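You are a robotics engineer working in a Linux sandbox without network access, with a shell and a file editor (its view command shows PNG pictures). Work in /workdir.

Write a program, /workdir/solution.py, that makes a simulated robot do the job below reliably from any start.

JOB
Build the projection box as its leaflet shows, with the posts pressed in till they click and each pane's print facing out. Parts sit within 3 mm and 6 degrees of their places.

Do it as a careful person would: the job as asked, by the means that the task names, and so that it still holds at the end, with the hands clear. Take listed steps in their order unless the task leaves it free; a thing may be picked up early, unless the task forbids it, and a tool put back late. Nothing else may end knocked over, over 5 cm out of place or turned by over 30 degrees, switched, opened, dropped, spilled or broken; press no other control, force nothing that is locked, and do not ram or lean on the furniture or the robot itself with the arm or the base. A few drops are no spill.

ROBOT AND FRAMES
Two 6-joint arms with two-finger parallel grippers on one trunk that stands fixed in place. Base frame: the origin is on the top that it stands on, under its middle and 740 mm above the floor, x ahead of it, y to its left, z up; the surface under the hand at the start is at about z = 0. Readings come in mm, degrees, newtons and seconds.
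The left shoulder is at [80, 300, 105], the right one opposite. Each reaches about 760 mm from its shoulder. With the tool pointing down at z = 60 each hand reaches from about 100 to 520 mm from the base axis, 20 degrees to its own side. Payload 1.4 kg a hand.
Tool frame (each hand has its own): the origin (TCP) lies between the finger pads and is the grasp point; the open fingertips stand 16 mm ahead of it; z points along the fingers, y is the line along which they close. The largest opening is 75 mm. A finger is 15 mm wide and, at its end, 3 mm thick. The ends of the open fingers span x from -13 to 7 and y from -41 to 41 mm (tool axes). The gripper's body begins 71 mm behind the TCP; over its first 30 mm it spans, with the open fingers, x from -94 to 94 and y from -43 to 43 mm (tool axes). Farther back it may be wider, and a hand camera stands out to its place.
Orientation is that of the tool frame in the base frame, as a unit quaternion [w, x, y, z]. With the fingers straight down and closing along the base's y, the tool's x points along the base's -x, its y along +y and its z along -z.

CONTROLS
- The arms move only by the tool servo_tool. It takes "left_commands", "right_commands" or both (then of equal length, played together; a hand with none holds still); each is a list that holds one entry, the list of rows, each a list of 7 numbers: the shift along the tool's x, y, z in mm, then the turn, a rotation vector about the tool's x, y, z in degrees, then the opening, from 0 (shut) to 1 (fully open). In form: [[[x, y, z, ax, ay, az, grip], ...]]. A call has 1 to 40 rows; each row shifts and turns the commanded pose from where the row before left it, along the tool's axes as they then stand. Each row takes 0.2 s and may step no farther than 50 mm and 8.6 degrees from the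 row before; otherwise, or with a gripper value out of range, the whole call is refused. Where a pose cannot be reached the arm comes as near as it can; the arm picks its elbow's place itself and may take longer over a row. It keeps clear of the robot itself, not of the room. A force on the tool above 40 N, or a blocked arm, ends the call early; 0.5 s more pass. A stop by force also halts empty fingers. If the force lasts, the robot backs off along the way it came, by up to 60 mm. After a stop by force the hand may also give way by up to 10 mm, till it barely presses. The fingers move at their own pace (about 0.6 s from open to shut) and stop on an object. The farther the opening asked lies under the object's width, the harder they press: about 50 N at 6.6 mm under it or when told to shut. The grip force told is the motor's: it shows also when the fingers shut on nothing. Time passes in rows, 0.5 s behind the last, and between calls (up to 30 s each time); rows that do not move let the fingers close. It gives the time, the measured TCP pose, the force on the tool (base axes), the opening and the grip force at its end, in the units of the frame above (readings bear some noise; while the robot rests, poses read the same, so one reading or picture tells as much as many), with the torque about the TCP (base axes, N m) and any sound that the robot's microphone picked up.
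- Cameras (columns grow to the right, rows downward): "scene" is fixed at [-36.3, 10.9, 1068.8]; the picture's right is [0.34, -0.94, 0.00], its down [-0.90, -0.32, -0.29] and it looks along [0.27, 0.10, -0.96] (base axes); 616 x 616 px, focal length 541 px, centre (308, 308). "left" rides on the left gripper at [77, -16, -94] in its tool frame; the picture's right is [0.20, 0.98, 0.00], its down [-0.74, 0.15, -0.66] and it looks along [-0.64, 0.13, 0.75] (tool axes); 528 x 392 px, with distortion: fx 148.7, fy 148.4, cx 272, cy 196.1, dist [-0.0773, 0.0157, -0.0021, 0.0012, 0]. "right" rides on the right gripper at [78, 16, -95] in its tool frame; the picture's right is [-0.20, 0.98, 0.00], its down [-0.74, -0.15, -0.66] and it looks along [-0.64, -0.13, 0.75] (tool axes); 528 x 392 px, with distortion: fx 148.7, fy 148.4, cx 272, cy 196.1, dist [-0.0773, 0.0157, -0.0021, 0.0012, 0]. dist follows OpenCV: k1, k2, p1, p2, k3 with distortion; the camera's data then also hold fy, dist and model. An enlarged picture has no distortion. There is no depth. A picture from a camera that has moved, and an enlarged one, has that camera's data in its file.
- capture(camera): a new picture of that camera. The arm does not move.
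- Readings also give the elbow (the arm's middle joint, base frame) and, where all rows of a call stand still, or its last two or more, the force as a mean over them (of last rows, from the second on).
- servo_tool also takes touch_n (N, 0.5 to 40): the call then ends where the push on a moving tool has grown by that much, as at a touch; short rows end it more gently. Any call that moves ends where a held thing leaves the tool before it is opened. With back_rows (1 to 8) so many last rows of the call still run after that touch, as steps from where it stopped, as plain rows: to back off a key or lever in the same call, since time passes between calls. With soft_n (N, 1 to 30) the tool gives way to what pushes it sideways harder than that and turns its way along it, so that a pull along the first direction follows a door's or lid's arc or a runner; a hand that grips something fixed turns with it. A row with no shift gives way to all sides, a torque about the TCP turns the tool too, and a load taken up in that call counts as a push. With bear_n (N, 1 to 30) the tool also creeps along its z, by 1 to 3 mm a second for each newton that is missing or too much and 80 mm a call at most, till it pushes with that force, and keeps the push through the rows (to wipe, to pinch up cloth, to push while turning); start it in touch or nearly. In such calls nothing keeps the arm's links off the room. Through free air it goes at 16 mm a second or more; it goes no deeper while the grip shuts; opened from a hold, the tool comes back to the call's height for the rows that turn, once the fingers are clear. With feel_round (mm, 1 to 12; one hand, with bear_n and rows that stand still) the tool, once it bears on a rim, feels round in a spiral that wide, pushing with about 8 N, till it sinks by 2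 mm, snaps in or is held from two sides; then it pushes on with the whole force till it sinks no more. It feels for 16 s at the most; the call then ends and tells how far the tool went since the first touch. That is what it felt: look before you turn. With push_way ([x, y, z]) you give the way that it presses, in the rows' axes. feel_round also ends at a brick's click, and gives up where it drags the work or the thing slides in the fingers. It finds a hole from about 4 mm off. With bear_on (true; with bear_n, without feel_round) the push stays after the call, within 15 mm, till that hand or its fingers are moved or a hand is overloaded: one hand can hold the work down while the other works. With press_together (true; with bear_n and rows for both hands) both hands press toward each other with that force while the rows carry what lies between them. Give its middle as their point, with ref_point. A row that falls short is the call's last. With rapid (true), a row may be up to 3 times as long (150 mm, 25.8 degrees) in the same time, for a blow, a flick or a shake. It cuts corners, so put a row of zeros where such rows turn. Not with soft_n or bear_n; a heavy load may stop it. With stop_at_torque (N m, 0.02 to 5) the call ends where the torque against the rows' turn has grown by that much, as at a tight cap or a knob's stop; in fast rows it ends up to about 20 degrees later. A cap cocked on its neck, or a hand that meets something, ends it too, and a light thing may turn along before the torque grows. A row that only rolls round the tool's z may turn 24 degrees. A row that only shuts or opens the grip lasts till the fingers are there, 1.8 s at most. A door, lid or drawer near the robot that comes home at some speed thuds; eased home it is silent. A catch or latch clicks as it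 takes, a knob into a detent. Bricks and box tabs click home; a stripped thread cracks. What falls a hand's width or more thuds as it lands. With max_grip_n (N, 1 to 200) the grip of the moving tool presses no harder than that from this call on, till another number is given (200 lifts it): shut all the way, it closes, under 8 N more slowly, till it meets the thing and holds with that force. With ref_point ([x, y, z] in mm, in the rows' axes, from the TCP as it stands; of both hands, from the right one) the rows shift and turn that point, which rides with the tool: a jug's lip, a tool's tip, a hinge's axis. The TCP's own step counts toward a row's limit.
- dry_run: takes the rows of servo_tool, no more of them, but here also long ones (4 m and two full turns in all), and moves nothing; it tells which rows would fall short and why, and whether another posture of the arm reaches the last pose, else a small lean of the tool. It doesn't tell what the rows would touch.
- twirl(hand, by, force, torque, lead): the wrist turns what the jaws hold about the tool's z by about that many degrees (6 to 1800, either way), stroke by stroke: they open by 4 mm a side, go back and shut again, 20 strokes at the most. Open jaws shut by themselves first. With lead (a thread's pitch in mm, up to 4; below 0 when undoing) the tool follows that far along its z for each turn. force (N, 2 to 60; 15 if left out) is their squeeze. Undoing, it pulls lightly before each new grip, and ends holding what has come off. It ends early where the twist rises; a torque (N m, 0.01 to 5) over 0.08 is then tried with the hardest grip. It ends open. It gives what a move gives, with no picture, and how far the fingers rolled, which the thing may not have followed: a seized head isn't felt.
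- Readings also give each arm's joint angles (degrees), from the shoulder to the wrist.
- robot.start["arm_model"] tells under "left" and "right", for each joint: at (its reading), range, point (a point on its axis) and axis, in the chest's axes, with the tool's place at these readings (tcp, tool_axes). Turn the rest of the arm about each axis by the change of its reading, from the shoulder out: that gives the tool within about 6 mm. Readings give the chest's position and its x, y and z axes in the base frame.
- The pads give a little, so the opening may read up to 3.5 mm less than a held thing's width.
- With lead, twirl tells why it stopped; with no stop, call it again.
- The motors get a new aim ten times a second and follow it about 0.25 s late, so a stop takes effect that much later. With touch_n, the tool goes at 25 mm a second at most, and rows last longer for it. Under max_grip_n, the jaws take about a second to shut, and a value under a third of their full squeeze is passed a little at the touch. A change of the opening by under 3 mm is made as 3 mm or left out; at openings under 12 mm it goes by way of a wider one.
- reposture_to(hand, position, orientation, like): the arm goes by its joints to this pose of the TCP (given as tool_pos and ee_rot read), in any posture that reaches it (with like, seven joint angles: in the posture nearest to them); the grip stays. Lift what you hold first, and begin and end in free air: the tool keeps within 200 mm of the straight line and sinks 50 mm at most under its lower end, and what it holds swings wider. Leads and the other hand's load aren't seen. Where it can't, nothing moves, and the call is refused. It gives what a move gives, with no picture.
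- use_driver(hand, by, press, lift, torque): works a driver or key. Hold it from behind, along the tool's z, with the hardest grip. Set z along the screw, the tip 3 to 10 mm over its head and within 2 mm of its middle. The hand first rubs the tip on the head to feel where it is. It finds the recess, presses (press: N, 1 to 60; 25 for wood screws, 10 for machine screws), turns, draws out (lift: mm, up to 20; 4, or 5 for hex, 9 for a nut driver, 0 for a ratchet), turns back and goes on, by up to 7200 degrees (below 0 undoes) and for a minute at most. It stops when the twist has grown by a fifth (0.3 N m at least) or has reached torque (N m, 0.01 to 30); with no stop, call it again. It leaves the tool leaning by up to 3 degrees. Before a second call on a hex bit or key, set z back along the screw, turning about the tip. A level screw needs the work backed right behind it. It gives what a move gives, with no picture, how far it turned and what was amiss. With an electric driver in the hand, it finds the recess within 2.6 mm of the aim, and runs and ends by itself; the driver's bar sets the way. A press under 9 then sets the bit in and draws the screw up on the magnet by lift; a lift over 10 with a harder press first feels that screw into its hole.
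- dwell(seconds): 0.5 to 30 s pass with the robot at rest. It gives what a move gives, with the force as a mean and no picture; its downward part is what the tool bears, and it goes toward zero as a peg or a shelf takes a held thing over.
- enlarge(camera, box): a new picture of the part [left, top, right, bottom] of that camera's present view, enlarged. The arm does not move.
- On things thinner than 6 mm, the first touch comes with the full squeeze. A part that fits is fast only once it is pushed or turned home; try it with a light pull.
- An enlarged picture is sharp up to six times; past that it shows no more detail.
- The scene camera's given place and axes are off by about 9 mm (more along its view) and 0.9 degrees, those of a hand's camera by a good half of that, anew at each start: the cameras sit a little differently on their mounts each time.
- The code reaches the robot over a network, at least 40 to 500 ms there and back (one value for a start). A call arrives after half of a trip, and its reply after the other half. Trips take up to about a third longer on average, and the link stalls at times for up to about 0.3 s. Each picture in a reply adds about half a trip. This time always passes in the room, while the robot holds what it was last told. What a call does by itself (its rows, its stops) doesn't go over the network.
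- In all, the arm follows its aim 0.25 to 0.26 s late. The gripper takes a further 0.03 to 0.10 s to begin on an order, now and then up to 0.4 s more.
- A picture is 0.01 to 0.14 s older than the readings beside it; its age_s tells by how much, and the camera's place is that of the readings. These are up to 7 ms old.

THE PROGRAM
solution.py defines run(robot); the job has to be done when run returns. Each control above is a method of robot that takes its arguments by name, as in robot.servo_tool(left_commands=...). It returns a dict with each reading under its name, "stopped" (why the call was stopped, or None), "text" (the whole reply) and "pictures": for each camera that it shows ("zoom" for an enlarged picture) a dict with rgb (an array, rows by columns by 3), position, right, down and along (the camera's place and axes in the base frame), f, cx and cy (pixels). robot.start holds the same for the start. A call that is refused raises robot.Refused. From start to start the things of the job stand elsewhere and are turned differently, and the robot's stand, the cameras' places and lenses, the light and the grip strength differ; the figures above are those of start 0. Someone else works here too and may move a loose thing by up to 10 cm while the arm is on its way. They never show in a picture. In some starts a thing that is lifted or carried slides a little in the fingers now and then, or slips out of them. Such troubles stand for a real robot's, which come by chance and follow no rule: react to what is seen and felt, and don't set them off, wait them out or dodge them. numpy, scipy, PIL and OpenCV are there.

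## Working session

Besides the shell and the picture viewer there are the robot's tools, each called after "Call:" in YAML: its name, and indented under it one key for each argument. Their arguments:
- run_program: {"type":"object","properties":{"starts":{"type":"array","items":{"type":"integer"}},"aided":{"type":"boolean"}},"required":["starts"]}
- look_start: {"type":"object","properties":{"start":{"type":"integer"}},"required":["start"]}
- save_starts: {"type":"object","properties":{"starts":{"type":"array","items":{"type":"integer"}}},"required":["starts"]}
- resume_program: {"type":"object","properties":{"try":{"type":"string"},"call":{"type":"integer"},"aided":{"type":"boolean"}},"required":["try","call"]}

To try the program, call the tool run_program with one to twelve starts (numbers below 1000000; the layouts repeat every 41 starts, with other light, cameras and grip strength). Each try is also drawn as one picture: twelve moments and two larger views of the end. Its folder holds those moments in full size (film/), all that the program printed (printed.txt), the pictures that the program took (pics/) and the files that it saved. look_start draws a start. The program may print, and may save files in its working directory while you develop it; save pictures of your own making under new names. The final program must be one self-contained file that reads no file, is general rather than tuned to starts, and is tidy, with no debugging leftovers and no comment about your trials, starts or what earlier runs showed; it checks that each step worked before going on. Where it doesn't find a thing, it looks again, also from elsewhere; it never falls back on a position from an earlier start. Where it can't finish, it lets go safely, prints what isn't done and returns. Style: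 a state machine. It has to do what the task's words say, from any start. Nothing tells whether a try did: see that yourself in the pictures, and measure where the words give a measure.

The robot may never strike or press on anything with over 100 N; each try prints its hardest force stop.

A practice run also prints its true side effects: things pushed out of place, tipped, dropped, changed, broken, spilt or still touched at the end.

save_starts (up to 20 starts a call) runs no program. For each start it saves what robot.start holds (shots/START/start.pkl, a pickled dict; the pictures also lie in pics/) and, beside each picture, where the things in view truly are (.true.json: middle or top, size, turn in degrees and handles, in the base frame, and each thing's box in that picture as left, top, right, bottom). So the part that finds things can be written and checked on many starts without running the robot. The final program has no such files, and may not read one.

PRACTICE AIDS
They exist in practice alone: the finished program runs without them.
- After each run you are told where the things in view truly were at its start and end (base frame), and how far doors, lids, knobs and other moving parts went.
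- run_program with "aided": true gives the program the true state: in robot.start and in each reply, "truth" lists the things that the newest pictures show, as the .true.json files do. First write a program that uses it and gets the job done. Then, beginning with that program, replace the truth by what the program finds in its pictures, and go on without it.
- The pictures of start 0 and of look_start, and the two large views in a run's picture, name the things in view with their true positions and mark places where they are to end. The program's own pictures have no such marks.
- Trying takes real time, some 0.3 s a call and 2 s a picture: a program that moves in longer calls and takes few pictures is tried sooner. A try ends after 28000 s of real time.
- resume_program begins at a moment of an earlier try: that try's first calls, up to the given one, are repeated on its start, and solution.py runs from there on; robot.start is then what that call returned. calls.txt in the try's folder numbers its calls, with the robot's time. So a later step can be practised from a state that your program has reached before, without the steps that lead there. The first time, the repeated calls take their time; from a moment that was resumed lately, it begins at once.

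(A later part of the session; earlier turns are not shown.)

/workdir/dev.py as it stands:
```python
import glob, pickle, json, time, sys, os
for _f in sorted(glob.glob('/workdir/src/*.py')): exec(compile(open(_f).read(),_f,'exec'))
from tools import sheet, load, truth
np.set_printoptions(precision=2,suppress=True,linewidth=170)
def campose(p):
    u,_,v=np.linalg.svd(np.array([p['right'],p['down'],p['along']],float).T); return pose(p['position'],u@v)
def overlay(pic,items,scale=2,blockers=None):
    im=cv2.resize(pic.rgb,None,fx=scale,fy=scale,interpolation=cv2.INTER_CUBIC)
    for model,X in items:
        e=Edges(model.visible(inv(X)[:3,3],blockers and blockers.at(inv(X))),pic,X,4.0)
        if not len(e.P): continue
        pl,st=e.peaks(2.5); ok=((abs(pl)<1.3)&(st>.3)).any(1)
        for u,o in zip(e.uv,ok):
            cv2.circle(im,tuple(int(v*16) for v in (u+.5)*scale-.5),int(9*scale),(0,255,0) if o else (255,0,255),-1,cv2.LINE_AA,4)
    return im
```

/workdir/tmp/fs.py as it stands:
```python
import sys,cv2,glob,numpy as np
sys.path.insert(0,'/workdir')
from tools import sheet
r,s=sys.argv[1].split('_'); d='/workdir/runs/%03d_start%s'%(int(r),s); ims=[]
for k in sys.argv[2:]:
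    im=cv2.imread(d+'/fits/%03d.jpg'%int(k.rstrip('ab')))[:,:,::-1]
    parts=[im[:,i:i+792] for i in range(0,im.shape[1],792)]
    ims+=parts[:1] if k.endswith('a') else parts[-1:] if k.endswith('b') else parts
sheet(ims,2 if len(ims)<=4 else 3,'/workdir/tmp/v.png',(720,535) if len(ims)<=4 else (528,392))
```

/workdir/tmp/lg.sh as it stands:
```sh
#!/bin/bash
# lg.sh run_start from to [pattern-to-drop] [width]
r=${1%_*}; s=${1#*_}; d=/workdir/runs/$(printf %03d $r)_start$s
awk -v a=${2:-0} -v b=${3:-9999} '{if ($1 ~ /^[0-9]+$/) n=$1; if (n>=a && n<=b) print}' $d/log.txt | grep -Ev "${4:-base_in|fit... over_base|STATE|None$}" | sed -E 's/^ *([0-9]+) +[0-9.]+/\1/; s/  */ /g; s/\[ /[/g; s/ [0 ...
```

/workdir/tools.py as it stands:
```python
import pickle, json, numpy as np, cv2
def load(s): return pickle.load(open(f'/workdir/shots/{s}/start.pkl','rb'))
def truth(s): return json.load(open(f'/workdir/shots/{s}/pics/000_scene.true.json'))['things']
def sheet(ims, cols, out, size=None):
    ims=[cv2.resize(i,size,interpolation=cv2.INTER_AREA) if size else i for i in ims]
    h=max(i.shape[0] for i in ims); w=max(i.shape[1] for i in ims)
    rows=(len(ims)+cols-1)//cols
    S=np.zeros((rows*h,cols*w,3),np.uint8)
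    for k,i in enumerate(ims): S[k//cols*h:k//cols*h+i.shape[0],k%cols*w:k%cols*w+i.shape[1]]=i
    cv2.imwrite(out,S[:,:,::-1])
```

Call:
run_program:
  starts: [1,3,4,7,9,12,14,18]
  aided: true

```text
start 1: the program ran to its end; ended at 1847 s after 746 calls; force stops 0; side effects: none; picture: runs/040_start1/film.png
truly, at the start (base frame, mm): projection base middle [262.0, 167.0, 15.0], turned -45.0 degrees; orange step block middle [343.0, 400.0, 35.0], turned -153.0 degrees; orange round boss middle [191.0, 373.0, 28.0], turned 86.0 degrees; blue pane middle [292.0, -161.0, 57.0], turned -80.0 degrees; green pane middle [375.0, -146.0, 57.0], turned -80.0 degrees; yellow pane middle [406.0, 582.0, 23.0], turned 133.0 degrees; grooved post middle [190.0, -99.0, 70.0], turned -80.0 degrees; grooved post middle [201.0, -158.0, 70.0], turned -80.0 degrees; grooved post middle [212.0, -217.0, 70.0], turned -80.0 degrees; grooved post middle [222.0, -276.0, 70.0], turned -80.0 degrees; parts board middle [319.0, -166.0, 14.0], turned -80.0 degrees; parts board middle [340.0, 504.0, 13.0], turned -88.0 degrees; projection box leaflet middle [626.0, 160.0, 133.0], turned -90.0 degrees
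truly, at the end (base frame, mm): projection base middle [262.0, 167.0, 15.0], turned -45.0 degrees; orange step block middle [262.0, 168.0, 45.0], turned -45.0 degrees; orange round boss middle [250.0, 179.0, 42.0], turned -26.0 degrees; blue pane middle [216.0, 121.0, 67.0], turned -45.0 degrees; green pane middle [308.0, 122.0, 67.0], turned 46.0 degrees; yellow pane middle [263.0, 168.0, 129.0], turned -45.0 degrees; grooved post middle [261.0, 259.0, 68.0], turned 45.0 degrees; grooved post middle [170.0, 167.0, 68.0], turned -134.0 degrees; grooved post middle [354.0, 168.0, 68.0], turned 45.0 degrees; grooved post middle [263.0, 75.0, 68.0], turned -135.0 degrees; parts board middle [340.0, 504.0, 13.0], turned -88.0 degrees; parts board middle [319.0, -165.0, 14.0], turned -80.0 degrees
742 The projection box is built.

start 3: the program ran to its end; ended at 1492 s after 616 calls; force stops 0; side effects: none; picture: runs/040_start3/film.png
truly, at the start (base frame, mm): projection base middle [206.0, 60.0, 15.0], turned -91.0 degrees; orange step block middle [272.0, 242.0, 35.0], turned -136.0 degrees; orange round boss middle [198.0, 382.0, 28.0], turned 17.0 degrees; blue pane middle [310.0, -260.0, 57.0], turned -81.0 degrees; green pane middle [394.0, -247.0, 57.0], turned -81.0 degrees; yellow pane middle [419.0, 305.0, 25.0], turned 171.0 degrees; grooved post middle [210.0, -195.0, 70.0], turned -81.0 degrees; grooved post middle [219.0, -255.0, 70.0], turned -81.0 degrees; grooved post middle [229.0, -314.0, 70.0], turned -81.0 degrees; grooved post middle [238.0, -373.0, 70.0], turned -81.0 degrees; parts board middle [356.0, 375.0, 13.0], turned -90.0 degrees; parts board middle [338.0, -266.0, 14.0], turned -81.0 degrees; projection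 box leaflet middle [626.0, 60.0, 133.0], turned -90.0 degrees
truly, at the end (base frame, mm): projection base middle [206.0, 60.0, 15.0], turned -91.0 degrees; orange step block middle [205.0, 60.0, 45.0], turned -90.0 degrees; orange round boss middle [205.0, 76.0, 42.0], turned -32.0 degrees; blue pane middle [141.0, 61.0, 67.0], turned -91.0 degrees; green pane middle [205.0, -5.0, 67.0], turned -1.0 degrees; yellow pane middle [205.0, 60.0, 129.0], turned -91.0 degrees; grooved post middle [272.0, 124.0, 68.0], turned -91.0 degrees; grooved post middle [140.0, -4.0, 68.0], turned -1.0 degrees; grooved post middle [270.0, -6.0, 68.0], turned -1.0 degrees; grooved post middle [142.0, 126.0, 68.0], turned -1.0 degrees; parts board middle [356.0, 375.0, 13.0], turned -90.0 degrees; parts board middle [338.0, -266.0, 14.0], turned -81.0 degrees
612 The projection box is built.

start 4: the program ran to its end; ended at 367 s after 151 calls; force stops 0; side effects: none; picture: runs/040_start4/film.png
truly, at the start (base frame, mm): projection base middle [203.0, 38.0, 15.0], turned 147.0 degrees; orange step block middle [181.0, 324.0, 35.0], turned -29.0 degrees; orange round boss middle [230.0, 161.0, 14.0], turned -93.0 degrees; blue pane middle [308.0, -259.0, 57.0], turned -89.0 degrees; green pane middle [393.0, -258.0, 57.0], turned -89.0 degrees; yellow pane middle [305.0, 495.0, 19.0], turned 114.0 degrees; grooved post middle [218.0, -181.0, 70.0], turned -89.0 degrees; grooved post middle [219.0, -241.0, 70.0], turned -89.0 degrees; grooved post middle [221.0, -301.0, 70.0], turned -89.0 degrees; grooved post middle [222.0, -361.0, 70.0], turned -89.0 degrees; parts board middle [335.0, -269.0, 14.0], turned -89.0 degrees; parts board middle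 [330.0, 375.0, 13.0], turned -85.0 degrees; projection box leaflet middle [624.0, 72.0, 133.0], turned -88.0 degrees
truly, at the end (base frame, mm): projection base middle [203.0, 38.0, 15.0], turned 147.0 degrees; orange step block middle [204.0, 38.0, 45.0], turned 147.0 degrees; orange round boss middle [230.0, 161.0, 14.0], turned -93.0 degrees; blue pane middle [308.0, -259.0, 57.0], turned -89.0 degrees; green pane middle [393.0, -258.0, 57.0], turned -89.0 degrees; yellow pane middle [305.0, 495.0, 19.0], turned 114.0 degrees; grooved post middle [218.0, -181.0, 70.0], turned -89.0 degrees; grooved post middle [219.0, -241.0, 70.0], turned -89.0 degrees; grooved post middle [221.0, -301.0, 70.0], turned -89.0 degrees; grooved post middle [222.0, -361.0, 70.0], turned -89.0 degrees; projection box leaflet middle [624.0, 72.0, 133.0], turned -88.0 degrees; parts board middle [330.0, 375.0, 13.0], turned -85.0 degrees; parts board middle [335.0, -269.0, 14.0], turned -89.0 degrees
146 Setback in the state 'choose': no way to bring the boss to its place
148 Setback in the state 'choose': no way to bring the boss to its place
149 Setback in the state 'choose': no way to bring the boss to its place
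150 Setback in the state 'choose': no way to bring the boss to its place
151 Setback in the state 'choose': no way to bring the boss to its place

start 7: the program ran to its end; ended at 1532 s after 586 calls; force stops 0; side effects: none; picture: runs/040_start7/film.png
truly, at the start (base frame, mm): projection base middle [246.0, 4.0, 15.0], turned 105.0 degrees; orange step block middle [208.0, 188.0, 34.0], turned -6.0 degrees; orange round boss middle [368.0, 137.0, 20.0], turned 69.0 degrees; blue pane middle [324.0, -280.0, 57.0], turned -90.0 degrees; green pane middle [404.0, -280.0, 57.0], turned -90.0 degrees; yellow pane middle [316.0, 461.0, 20.0], turned -73.0 degrees; grooved post middle [231.0, -201.0, 70.0], turned -90.0 degrees; grooved post middle [232.0, -261.0, 70.0], turned -90.0 degrees; grooved post middle [232.0, -321.0, 70.0], turned -90.0 degrees; grooved post middle [233.0, -381.0, 70.0], turned -90.0 degrees; parts board middle [347.0, -290.0, 14.0], turned -90.0 degrees; parts board middle [320.0, 351.0, 13.0], turned -79.0 degrees; projection box leaflet middle [625.0, 22.0, 133.0], turned -90.0 degrees
truly, at the end (base frame, mm): projection base middle [246.0, 4.0, 15.0], turned 105.0 degrees; orange step block middle [245.0, 5.0, 45.0], turned 105.0 degrees; orange round boss middle [250.0, -11.0, 42.0], turned 45.0 degrees; blue pane middle [308.0, 22.0, 67.0], turned 105.0 degrees; green pane middle [228.0, 68.0, 67.0], turned -165.0 degrees; yellow pane middle [246.0, 4.0, 129.0], turned 105.0 degrees; grooved post middle [325.0, -41.0, 68.0], turned -75.0 degrees; grooved post middle [200.0, -75.0, 68.0], turned 16.0 degrees; grooved post middle [291.0, 84.0, 68.0], turned -165.0 degrees; grooved post middle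 [166.0, 50.0, 68.0], turned 15.0 degrees; parts board middle [320.0, 351.0, 13.0], turned -79.0 degrees; parts board middle [347.0, -290.0, 14.0], turned -90.0 degrees
582 The projection box is built.

start 9: the program ran to its end; ended at 1565 s after 617 calls; force stops 0; side effects: views boss is still touched; picture: runs/040_start9/film.png
truly, at the start (base frame, mm): projection base middle [253.0, -210.0, 15.0], turned -159.0 degrees; orange step block middle [159.0, -9.0, 35.0], turned 115.0 degrees; orange round boss middle [137.0, 165.0, 20.0], turned -93.0 degrees; blue pane middle [238.0, -531.0, 57.0], turned -86.0 degrees; green pane middle [323.0, -525.0, 57.0], turned -86.0 degrees; yellow pane middle [375.0, 145.0, 27.0], turned 78.0 degrees; grooved post middle [144.0, -457.0, 70.0], turned -86.0 degrees; grooved post middle [148.0, -517.0, 70.0], turned -86.0 degrees; grooved post middle [152.0, -577.0, 70.0], turned -86.0 degrees; grooved post middle [157.0, -637.0, 70.0], turned -86.0 degrees; projection box leaflet middle [576.0, -190.0, 133.0], turned -90.0 degrees; parts board middle [306.0, 125.0, 13.0], turned -90.0 degrees; parts board middle [265.0, -539.0, 14.0], turned -86.0 degrees; red drape middle [517.0, 610.0, 21.0], its own corners [[533.0, 645.0, 1.0], [431.0, 710.0, 1.0], [521.0, 528.0, 2.0], [614.0, 539.0, 1.0]], 24% lying open
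truly, at the end (base frame, mm): projection base middle [253.0, -210.0, 15.0], turned -159.0 degrees; orange step block middle [253.0, -209.0, 45.0], turned -159.0 degrees; orange round boss middle [247.0, 9.0, 290.0], turned 3.0 degrees; blue pane middle [238.0, -531.0, 57.0], turned -86.0 degrees; green pane middle [323.0, -525.0, 57.0], turned -86.0 degrees; yellow pane middle [375.0, 145.0, 27.0], turned 78.0 degrees; grooved post middle [144.0, -457.0, 70.0], turned -86.0 degrees; grooved post middle [148.0, -517.0, 70.0], turned -86.0 degrees; grooved post middle [152.0, -577.0, 70.0], turned -86.0 degrees; grooved post middle [157.0, -637.0, 70.0], turned -86.0 degrees; parts board middle [306.0, 125.0, 13.0], turned -90.0 degrees; projection box leaflet middle [576.0, -190.0, 133.0], turned -90.0 degrees
526 Setback in the state 'press': a pose was not reached
556 Setback in the state 'press': a pose was not reached
581 Setback in the state 'press': a pose was not reached
609 Setback in the state 'press': a pose was not reached
617 Setback in the state 'pass_on': stopped in row 11 (left hand): the arm was blocked; the commanded pose is now the measured one

start 12: the program ran to its end; ended at 325 s after 142 calls; force stops 0; side effects: none; picture: runs/040_start12/film.png
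truly, at the start (base frame, mm): projection base middle [294.0, 92.0, 15.0], turned 163.0 degrees; orange step block middle [282.0, 492.0, 35.0], turned -165.0 degrees; orange round boss middle [122.0, 461.0, 14.0], turned 133.0 degrees; blue pane middle [298.0, -264.0, 57.0], turned -90.0 degrees; green pane middle [383.0, -263.0, 57.0], turned -90.0 degrees; yellow pane middle [426.0, 419.0, 27.0], turned -179.0 degrees; grooved post middle [209.0, -184.0, 70.0], turned -90.0 degrees; grooved post middle [209.0, -244.0, 70.0], turned -90.0 degrees; grooved post middle [209.0, -304.0, 70.0], turned -90.0 degrees; grooved post middle [209.0, -364.0, 70.0], turned -90.0 degrees; parts board middle [324.0, -274.0, 14.0], turned -90.0 degrees; parts board middle [356.0, 375.0, 13.0], turned -90.0 degrees; projection box leaflet middle [626.0, 60.0, 133.0], turned -90.0 degrees
truly, at the end (base frame, mm): projection base middle [294.0, 92.0, 15.0], turned 163.0 degrees; orange step block middle [293.0, 92.0, 45.0], turned 162.0 degrees; orange round boss middle [122.0, 461.0, 14.0], turned 133.0 degrees; blue pane middle [298.0, -264.0, 57.0], turned -90.0 degrees; green pane middle [383.0, -263.0, 57.0], turned -90.0 degrees; yellow pane middle [426.0, 419.0, 27.0], turned -179.0 degrees; grooved post middle [209.0, -184.0, 70.0], turned -90.0 degrees; grooved post middle [209.0, -244.0, 70.0], turned -90.0 degrees; grooved post middle [209.0, -304.0, 70.0], turned -90.0 degrees; grooved post middle [209.0, -364.0, 70.0], turned -90.0 degrees; parts board middle [324.0, -274.0, 14.0], turned -90.0 degrees; parts board middle [356.0, 375.0, 13.0], turned -90.0 degrees; projection box leaflet middle [626.0, 60.0, 133.0], turned -90.0 degrees
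137 Setback in the state 'choose': no way to bring the boss to its place
139 Setback in the state 'choose': no way to bring the boss to its place
140 Setback in the state 'choose': no way to bring the boss to its place
141 Setback in the state 'choose': no way to bring the boss to its place
142 Setback in the state 'choose': no way to bring the boss to its place

start 14: the program ran to its end; ended at 1974 s after 773 calls; force stops 1, the hardest at 40 N; side effects: none; picture: runs/040_start14/film.png
truly, at the start (base frame, mm): projection base middle [260.0, 194.0, 15.0], turned 86.0 degrees; orange step block middle [181.0, 580.0, 35.0], turned 48.0 degrees; orange round boss middle [336.0, 317.0, 20.0], turned -172.0 degrees; blue pane middle [285.0, -125.0, 57.0], turned -96.0 degrees; green pane middle [369.0, -133.0, 57.0], turned -96.0 degrees; yellow pane middle [387.0, 601.0, 21.0], turned -149.0 degrees; grooved post middle [205.0, -36.0, 70.0], turned -96.0 degrees; grooved post middle [199.0, -96.0, 70.0], turned -96.0 degrees; grooved post middle [193.0, -156.0, 70.0], turned -96.0 degrees; grooved post middle [187.0, -215.0, 70.0], turned -96.0 degrees; parts board middle [310.0, -137.0, 14.0], turned -96.0 degrees; parts board middle [340.0, 500.0, 13.0], turned -88.0 degrees; projection box leaflet middle [614.0, 81.0, 133.0], turned -89.0 degrees
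truly, at the end (base frame, mm): projection base middle [260.0, 194.0, 15.0], turned 86.0 degrees; orange step block middle [259.0, 194.0, 45.0], turned 85.0 degrees; orange round boss middle [256.0, 180.0, 60.0], turned 3.0 degrees; blue pane middle [324.0, 189.0, 67.0], turned 86.0 degrees; green pane middle [264.0, 258.0, 67.0], turned 176.0 degrees; yellow pane middle [260.0, 194.0, 129.0], turned 86.0 degrees; grooved post middle [190.0, 134.0, 68.0], turned -94.0 degrees; grooved post middle [329.0, 254.0, 68.0], turned -4.0 degrees; grooved post middle [200.0, 263.0, 68.0], turned -94.0 degrees; grooved post middle [320.0, 124.0, 68.0], turned -5.0 degrees; parts board middle [340.0, 500.0, 13.0], turned -88.0 degrees; parts board middle [310.0, -137.0, 14.0], turned -96.0 degrees
350 Setback in the state 'pick': stopped in row 10 (left hand): the force on the tool passed its limit at 40 N (the readings are from after the stop); the commanded pose is now the measured one
769 The projection box is built.

start 18: the program ran to its end; ended at 1678 s after 629 calls; force stops 0; side effects: none; picture: runs/040_start18/film.png
truly, at the start (base frame, mm): projection base middle [287.0, 125.0, 15.0], turned -108.0 degrees; orange step block middle [307.0, 549.0, 35.0], turned 12.0 degrees; blue pane middle [318.0, -202.0, 57.0], turned -87.0 degrees; green pane middle [401.0, -197.0, 57.0], turned -87.0 degrees; yellow pane middle [459.0, 425.0, 26.0], turned -174.0 degrees; grooved post middle [225.0, -127.0, 70.0], turned -87.0 degrees; grooved post middle [228.0, -187.0, 70.0], turned -87.0 degrees; grooved post middle [232.0, -247.0, 70.0], turned -87.0 degrees; grooved post middle [235.0, -307.0, 70.0], turned -87.0 degrees; parts board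 middle [345.0, -211.0, 14.0], turned -87.0 degrees; parts board middle [356.0, 425.0, 13.0], turned -90.0 degrees; projection box leaflet middle [626.0, 110.0, 133.0], turned -90.0 degrees
truly, at the end (base frame, mm): projection base middle [287.0, 125.0, 15.0], turned -108.0 degrees; orange step block middle [286.0, 126.0, 45.0], turned -107.0 degrees; orange round boss middle [290.0, 141.0, 42.0], turned -43.0 degrees; blue pane middle [225.0, 146.0, 67.0], turned -108.0 degrees; green pane middle [266.0, 63.0, 67.0], turned -19.0 degrees; yellow pane middle [287.0, 126.0, 129.0], turned -108.0 degrees; grooved post middle [246.0, 208.0, 68.0], turned -19.0 degrees; grooved post middle [204.0, 84.0, 68.0], turned -18.0 degrees; grooved post middle [328.0, 43.0, 68.0], turned -108.0 degrees; grooved post middle [369.0, 166.0, 68.0], turned 71.0 degrees; parts board middle [356.0, 425.0, 13.0], turned -90.0 degrees; parts board middle [345.0, -210.0, 14.0], turned -87.0 degrees
625 The projection box is built.
```

```bash
cd /workdir; cat tmp/mem.txt | tr '\n' ';'; echo; grep "STATE finish" runs/040_*/log.txt; tmp/lg.sh 40_14 0 260 "None$|nudge|landing|STATE|base_in|fit... spot|fit... over_base" 150 | grep -vE "spot.*(post|pane|top|leaflet)" | awk '/plan boss/{f=1} f||/boss/' | head -60
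```

```text
02:21:49 1297 8.26;02:25:49 1203 5.76;02:29:49 1031 3.27;02:33:49 1026 2.29;02:37:49 1085 1.99;02:41:49 1169 3.43;02:45:49 1122 3.16;02:49:49 1180 3.87;02:53:49 1087 3.75;02:57:49 909 2.09;03:01:49 628 2.16;03:05:49 665 0.79;03:09:50 456 0.59;
runs/040_start1/log.txt:742 1809.4 STATE finish (real 2889 s)
runs/040_start14/log.txt:769 1938.3 STATE finish (real 3068 s)
runs/040_start18/log.txt:625 1654.0 STATE finish (real 2565 s)
runs/040_start3/log.txt:612 1466.8 STATE finish (real 2318 s)
runs/040_start7/log.txt:582 1495.8 STATE finish (real 2347 s)
11 spot scene boss 0.96 (-19 -4 3, 0 -178)BAD
111 plan boss ([('l', 51, 0)], 0.8)
117 fit059 sight l boss share 0.87 n 108 moved [3.4 -0.6 -12.3 1.5 0.1 -5.9] d 248
117 sight true error (-2 -3 -8, 0 -177)BAD
117 plan boss ([('l', 51, 0)], 0.8)
120 fit060 sight l boss share 0.80 n 133 moved [2.4 3.4 -5.9 -0.2 0.9 7. ] d 186
120 sight true error (0 0 -14, 0 -177)BAD
127 fingers left 0.0 26.5 [1. 0. -0.]
129 fit061 in_hand l boss share 0.64 n 162 moved [0.2 1. -2.4 -0.3 0.5 -0. ] d 146
130 fit062 in_hand l boss share 0.71 n 146 moved [0.2 1.1 -2.5 -0.2 0.1 -0. ] d 146
130 plan boss ([('l', 51, 0)], 0.3)
134 fit063 in_hand l boss share 0.84 n 69 moved [-0.4 0.9 -0.7 0.6 0.1 0. ] d 147
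134 arrive True gaps [0.4 -0.3 62.2] rot [0.5 0.5 0.5] F [-0. 0. -1.] w 26.5
138 hover gaps [0.7 0.3 27.6] rot [0.2 0.1 0.3] F [-0. -0. -1.] w 26.5
140 over_base left [0.8 0.3 26.6] [-0.5 -1.5 90.3] sig [0.3 0.7 1.1 0.4 0.4 1.5]
142 over_base right [1.3 -0.1 27.3] [-2.6 -3.4 90.2] sig [1. 2.1 1.2 0.7 0.6 1.5]
142 gauge gaps [1.8 0.4 26.9] rot [0.5 -1.9 0.3] F [-0. -0. -1.] w 26.5
156 align False gaps [-1.4 -1.6 23.5] rot [0.8 -1.5 0.4] F [-0. -0. 0.] w 26.5
158 hover gaps [-0.6 1.5 26.6] rot [0.4 -0.1 -0.3] F [1. 0. -0.] w 26.5
160 over_base left [-0. 1.4 27.6] [1.4 0.3 89.7] sig [0.3 0.7 1.1 0.4 0.4 1.5]
162 over_base right [-0.2 0.8 27.3] [-0.8 -1.8 89.7] sig [1.1 2.2 1.1 0.8 0.6 1.5]
162 gauge gaps [-0.3 1.4 26.9] rot [0.6 0.4 -0.2] F [1. 0. -0.] w 26.5
163 align True gaps [-1.6 -1.5 24. ] rot [0.5 0.2 -0.3] F [0. 0. 0.] w 26.5
165 over_base left [-0.9 -1.5 24.8] [1.1 0.4 89.7] sig [0.3 0.7 1.2 0.4 0.4 1.5]
167 over_base right [-1. -1.8 23.9] [-0.5 -1.6 89.7] sig [1. 2.1 1.1 0.7 0.6 1.5]
167 gauge gaps [-1.4 -1.5 23.8] rot [0.4 0.2 -0.3] F [0. 0. 0.] w 26.5
167 align True gaps [-1.4 -1.5 23.8] rot [0.4 0.2 -0.3] F [0. 0. 0.] w 26.5
168 peck True gaps [0.2 1.3 13.1] rot [2.8 -1.4 -0.3] F [-0. 0. 1.] w 26.5
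169 lower gaps [2.6 1.2 0.6] rot [0.3 -0.3 0.2] F [2. -1. 1.] w 26.5
170 press left 6 [253.3 186.7 21.8] [0. -0. 10.] False
171 press True gaps [3. 1.2 0.7] rot [0.2 -0.2 0.4] F [-1. 1. 3.] w 26.5
172 fingers left 42.0 41.5 [-0. -0. 1.]
174 SHIFT orange round boss [-80. -137. 40.] 175 tilt 180
175 over_base left [2.7 2.2 3.6] [1.8 2.8 90. ] sig [0.3 0.8 1.2 1.1 0.6 3.5]
177 over_base right [0.4 1.2 1.6] [-0.1 -1.1 90. ] sig [1. 2. 1.1 0.6 0.6 3.5]
177 inspect True gaps [2.9 2.2 29.8] rot [0.4 -0.4 0.2] F [-1. -1. -1.] w 41.5
177 plan post ([('l', 67, 29), ('r', 199, 75), ('l', 155, 120), ('r', 32, 50)], 13.2)
177 plan post ([('r', 45, 20), ('l', 182, 105), ('r', 37, 39)], 6.5)
177 plan post ([('r', 33, 50)], 1.3)
182 fit081 sight r post share 0.90 n 399 moved [-1.7 -1. 0.7 0.3 -0.7 0.3] d 291
182 sight true error (1 0 0, 0 0)
182 plan post ([('r', 33, 50)], 1.5)
185 fit082 sight r post share 0.85 n 113 moved [0.6 0.4 -0.5 -0.5 -0.1 0.3] d 209
185 sight true error (1 1 0, 1 0)
192 fingers right 0.0 19.4 [-0. 1. -0.]
194 fit083 in_hand r post share 0.82 n 246 moved [0.3 -2.5 1. -1.1 -0.2 -1.6] d 150
194 plan post ([('r', 33, 50)], 0.6)
198 fit084 in_hand r post share 0.96 n 225 moved [-0.2 0.2 0. 1.3 -0. -0.1] d 150
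198 arrive True gaps [-5. -1.3 59.1] rot [0.3 -0.9 -0.1] F [0. -1. -1.] w 19.2
202 hover gaps [-5. -3. 21.6] rot [-0.1 0.8 -0.5] F [-0. 0. -0.] w 19.2
204 over_base right [-4.5 -3.1 20.7] [-0.4 0.3 -90.1] sig [0.2 1. 0.7 0.6 0.3 0.6]
206 over_base left [-3.4 -3.1 19.7] [-0.8 0.6 -89.7] sig [0.6 1. 1. 0.4 0.3 0.3]
206 gauge gaps [-3.5 -3.1 19.8] rot [-0. 0.8 0.2] F [-0. 0. -0.] w 19.2
210 align True gaps [0.4 -0.5 18.3] rot [1.1 0.2 -0.1] F [-0. -0. -1.] w 19.2
212 over_base right [-0.5 1.2 19. ] [1.2 0.6 -90. ] sig [0.2 0.9 0.7 0.6 0.3 0.6]
214 over_base left [0.7 1.1 18.1] [0.6 1.2 -89.7] sig [0.6 1. 1. 0.4 0.3 0.3]
214 gauge gaps [0.6 1.4 18.2] rot [1.2 0.2 0.2] F [-0. -0. -1.] w 19.2
215 align True gaps [0.7 0.2 18.1] rot [0.7 0.2 0.8] F [2. 0. -0.] w 19.2
217 over_base right [-0.4 -0.4 18.9] [0.8 0.1 -89.2] sig [0.2 0.9 0.7 0.7 0.3 0.6]
219 over_base left [0.6 -0.6 17.8] [0.1 0.7 -89.1] sig [0.6 1. 1. 0.4 0.3 0.3]
```

```bash
cd /workdir; grep -E "fit0(59|6[0-9]|7[0-9]) .*boss" runs/040_start14/log.txt | cut -c1-70 | tr '\n' ';'; python tmp/fs.py 40_14 59 60 62 65b 67b 79b
```

```text
117  284.5   fit059 sight l boss share 0.87 n 108 moved [  3.4  -0.6 -;120  289.3   fit060 sight l boss share 0.80 n 133 moved [ 2.4  3.4 -5.;129  303.4   fit061 in_hand l boss share 0.64 n 162 moved [ 0.2  1.  -;130  303.4   fit062 in_hand l boss share 0.71 n 146 moved [ 0.2  1.1 -;134  317.0   fit063 in_hand l boss share 0.84 n 69 moved [-0.4  0.9 -0;140  330.2   fit066 over_base l boss share 0.67 n 210 moved [ 0.  -0. ;142  330.2   fit068 over_base r boss share 0.69 n 174 moved [-0.3 -0.5;160  360.9   fit070 over_base l boss share 0.77 n 179 moved [ 0.1 -0.6;162  360.9   fit072 over_base r boss share 0.67 n 177 moved [-0.5 -0.5;165  368.6   fit074 over_base l boss share 0.74 n 176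 moved [ 0.1 -0.5;167  368.6   fit076 over_base r boss share 0.75 n 177 moved [-0.2 -0.5;175  385.2   fit078 over_base l boss share 0.74 n 129 moved [ 2.2 -2.7;
```

View /workdir/tmp/v.png

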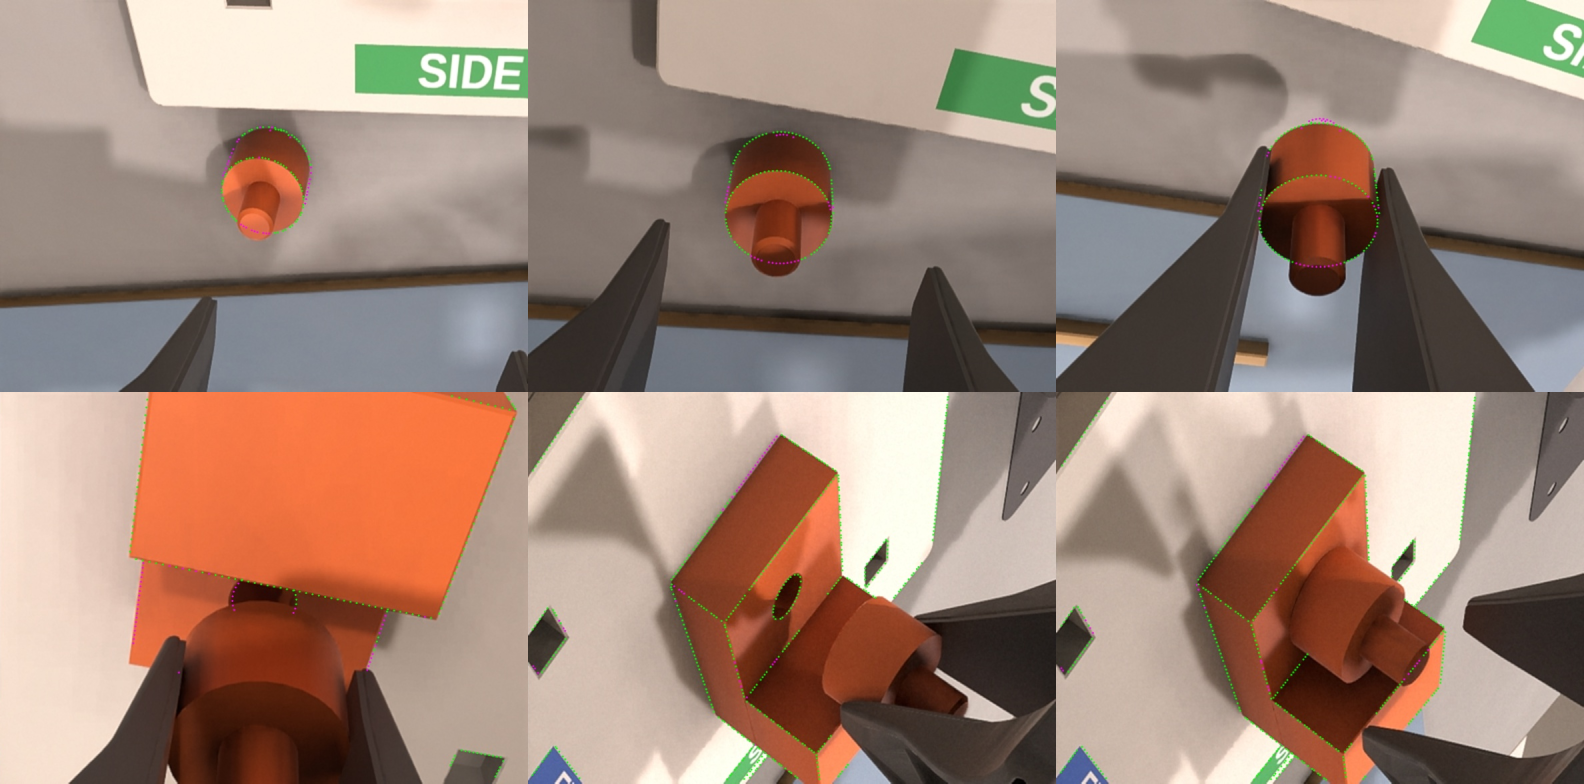

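```bash
cd /workdir; cat tmp/ck.py; grep -h "boss" runs/040_start4/log.txt runs/040_start12/log.txt | grep -E " spot " | grep -v fit | cut -c1-90; tmp/lg.sh 40_9 0 620 "None$|nudge|landing|STATE|base_in|fit... spot|fit... over_base" 150 | awk '/plan boss/{f=1} f' | cut -c1-110 | head -70
```

```text
import sys; sys.path[:0]=['/workdir','/workdir/tmp']
from dev import *
class Upk(pickle.Unpickler):
    def persistent_load(s,i): return None
def ck(run,name):
    return Upk(open('/workdir/runs/%03d_start%s/ck/%s.pkl'%(int(run.split('_')[0]),run.split('_')[1],name),'rb')).load()[0]
 13   13.4  spot scene boss 0.86 (-7 -1 2, 0 0)
  9   13.8  spot scene boss None
 73  177.6  spot scene boss None
 82  177.6  spot left boss None
 83  177.6  spot right boss None
 94  212.6  spot left boss None
 97  212.6  spot scene boss 0.89 (-12 -1 2, 0 0)
463 plan boss ([('r', 28, 29)], 1.5)
468 fit353 sight r boss share 0.98 n 144 moved [-6.3 -0.9 -2.2 -0.3 -0. 7.5] d 243
468 sight true error (-3 -3 2, 0 0)
468 plan boss ([('r', 28, 29)], 1.5)
471 fit354 sight r boss share 0.95 n 178 moved [1. 0.4 -1.7 0.2 -0.2 3.5] d 164
471 sight true error (-2 -2 0, 0 0)
475 fingers right 0.0 26.8 [-0. -2. 0.]
477 fit355 in_hand r boss share 0.89 n 170 moved [-1.2 1.4 -1.8 -0.5 -0. 0. ] d 123
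477 plan boss ([('r', 28, 29)], 1.8)
480 fit356 in_hand r boss share 0.91 n 99 moved [-0.2 0.7 -0.4 0.7 0.6 -0. ] d 124
480 arrive True gaps [0.2 -1.7 63.5] rot [0. 0.9 0.3] F [0. -0. 0.] w 26.6
484 hover gaps [1.7 0. 26.6] rot [0.2 -0.6 -0. ] F [1. -0. -0.] w 26.6
486 over_base right [1.2 -0.3 26.8] [0.7 -0.3 60. ] sig [0.4 0.8 0.6 0.6 0.6 1.5]
488 over_base left [1.4 0.1 26.5] [-0.2 -1. 59.9] sig [2. 0.9 1.3 0.6 0.6 1.5]
488 gauge gaps [1.5 -0.1 26.8] rot [0.5 -0.5 -0. ] F [1. -0. -0.] w 26.6
489 align True gaps [-1.5 -0.4 23.2] rot [0.6 -1. -0. ] F [0. -1. -1.] w 26.6
491 over_base right [-1.2 -0.7 23.6] [-0.7 -2.1 60. ] sig [0.4 0.8 0.5 0.6 0.6 1.5]
493 over_base left [-1.9 -0.7 23.2] [-0.5 -1.2 60. ] sig [2. 1. 1.4 0.6 0.6 1.5]
493 gauge gaps [-1.4 -0.5 23.2] rot [0.3 -1.5 -0. ] F [0. -1. -1.] w 26.6
507 align False gaps [-1.9 -0.4 24.2] rot [0.3 -1.2 -0.2] F [-0. -0. -0.] w 26.8
509 hover gaps [-0.3 -0.6 27.9] rot [-0. 0.1 0. ] F [-0. -0. 0.] w 26.6
511 over_base right [0.4 -0.9 28.3] [0.8 0.1 60.1] sig [0.4 0.8 0.5 0.6 0.5 1.5]
513 over_base left [0.2 -0.6 27.9] [0.4 0. 60. ] sig [1.9 0.9 1.3 0.5 0.6 1.5]
513 gauge gaps [0.1 -0.7 28.1] rot [0.5 0.3 0.1] F [-0. -0. 0.] w 26.6
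516 align True gaps [-1.2 -0.4 23.7] rot [0.9 -0.5 0.2] F [-0. -0. -0.] w 26.8
518 over_base right [-1.3 -0.1 23.9] [-0.1 -1.4 60.1] sig [0.4 0.8 0.5 0.6 0.6 1.5]
520 over_base left [-1.9 -0.3 23.6] [0.2 -0.7 60.1] sig [2.1 1. 1.4 0.6 0.6 1.5]
520 gauge gaps [-1.6 0.1 23.6] rot [0.5 -0.8 0.1] F [-0. -0. -0.] w 26.8
521 align True gaps [-1.8 -0.2 23.6] rot [0.4 -0.7 -0.1] F [0. -1. 0.] w 26.6
522 peck True gaps [0.7 0.2 11.9] rot [0.6 -3.8 -0.2] F [-2. 0. -1.] w 26.8
523 lower gaps [-0.6 -0.1 2.4] rot [0.1 0.2 -0.1] F [3. 1. 3.] w 26.6
524 press right 6 [270. -199.9 23.1] [-0. -0. 9.] False
525 text ["right hand out of reach, approached as far as the arm can: row 1 (row 1: the arm would meet the rob
526 PRINT Setback in the state 'press': a pose was not reached
526 TROUBLE drive:130 < press:209 < new:48 < press:175 < new:48 < press:167 < step:30 Trouble
528 fingers left 60.4 60.4 [0. -0. 0.]
530 fit374 in_hand r boss share 0.83 n 179 moved [0.1 -0.3 0.5 0.4 -0.5 0. ] d 124
530 plan boss ([('r', 28, 29)], 3.2)
533 fit375 in_hand r boss share 0.95 n 103 moved [-0.1 -0. 0. -0.4 -0.4 0. ] d 124
533 arrive True gaps [3.1 -0.1 62. ] rot [0.1 -1.2 0. ] F [-1. -0. -0.] w 26.6
537 hover gaps [0.7 -0. 27.6] rot [-0. -0.3 -0.1] F [0. -0. 0.] w 26.6
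539 over_base right [-0.3 -0.4 27.4] [0.3 0.6 59.9] sig [0.4 0.8 0.5 0.6 0.6 1.5]
541 over_base left [-0.3 0.1 26.8] [-0.6 -0.4 59.9] sig [2.1 1.1 1.1 0.6 0.7 1.5]
541 gauge gaps [-0.3 -0.4 27.2] rot [-0.1 -0.2 -0.1] F [0. -0. 0.] w 26.6
544 align True gaps [-1.2 -0.3 23.9] rot [-0. 0. -0.] F [-0. 1. -0.] w 26.6
546 over_base right [-0.7 -0.5 24.3] [-0.8 -0.9 60. ] sig [0.4 0.8 0.5 0.6 0.6 1.5]
548 over_base left [-1.3 -0.1 23.4] [-0.7 -0.1 60. ] sig [2.1 1.1 1.1 0.6 0.7 1.5]
548 gauge gaps [-1.1 -0.6 23.8] rot [-0.3 -0.7 -0. ] F [-0. 1. -0.] w 26.6
551 align True gaps [-2. -0.1 24.1] rot [-0.1 -0.5 0.2] F [0. 0. -0.] w 26.6
552 peck True gaps [1.1 0.3 12.2] rot [0.2 -3.6 0.1] F [-2. 1. 1.] w 26.6
553 lower gaps [0.2 -0. 2.8] rot [-0.2 0.2 0. ] F [2. -0. 5.] w 26.6
554 press right 6 [269.9 -199.9 24.4] [-0. 0. 9.] False
555 text ["right hand out of reach, approached as far as the arm can: row 1 (row 1: the arm would meet the rob
556 PRINT Setback in the state 'press': a pose was not reached
556 TROUBLE drive:130 < press:209 < new:48 < press:175 < new:48 < press:167 < step:30 Trouble
559 fit385 in_hand r boss share 0.81 n 175 moved [0.2 -0.2 -0.1 -0.8 -0.3 -0. ] d 123
559 plan boss ([('r', 28, 29)], 4.9)
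562 fit386 in_hand r boss share 0.95 n 101 moved [-0.1 0. 0. -0.2 -0.3 0. ] d 123
562 arrive True gaps [1. 0.1 61.5] rot [0.2 -0.9 0.1] F [0. -0. -0.] w 26.6
566 hover gaps [1.6 0.2 28.4] rot [0.1 -0.1 0.1] F [-0. 0. -1.] w 26.6
568 over_base right [1.9 0.1 28.4] [-0.5 -1. 60.1] sig [0.4 0.8 0.5 0.6 0.6 1.5]
570 over_base left [1.1 0.5 27.7] [-0.4 -0.6 60. ] sig [1.9 1.1 1.3 0.6 0.6 1.5]
570 gauge gaps [1.4 0.1 28. ] rot [-0. -0.8 0.1] F [-0. 0. -1.] w 26.6
573 align True gaps [-1.2 -0.1 23.7] rot [-0.1 -0.2 0.1] F [0. -0. 0.] w 26.6
575 over_base right [-1.2 -0.1 23.9] [-0.5 -0.6 60.1] sig [0.4 0.9 0.5 0.6 0.6 1.5]
577 over_base left [-1.4 -0.1 23.4] [-0.6 0.3 60. ] sig [2. 1.2 1.4 0.6 0.6 1.5]
577 gauge gaps [-1.3 -0.3 23.7] rot [-0.3 -0.4 0.1] F [0. -0. 0.] w 26.6
577 align True gaps [-1.3 -0.3 23.7] rot [-0.3 -0.4 0.1] F [0. -0. 0.] w 26.6
578 peck True gaps [1. 0.2 13.4] rot [-0.1 -3.1 -0. ] F [-0. 0. -0.] w 26.6
579 lower gaps [-1.2 0.7 4.2] rot [-0.1 0.6 -0.1] F [1. 0. 5.] w 26.6
```

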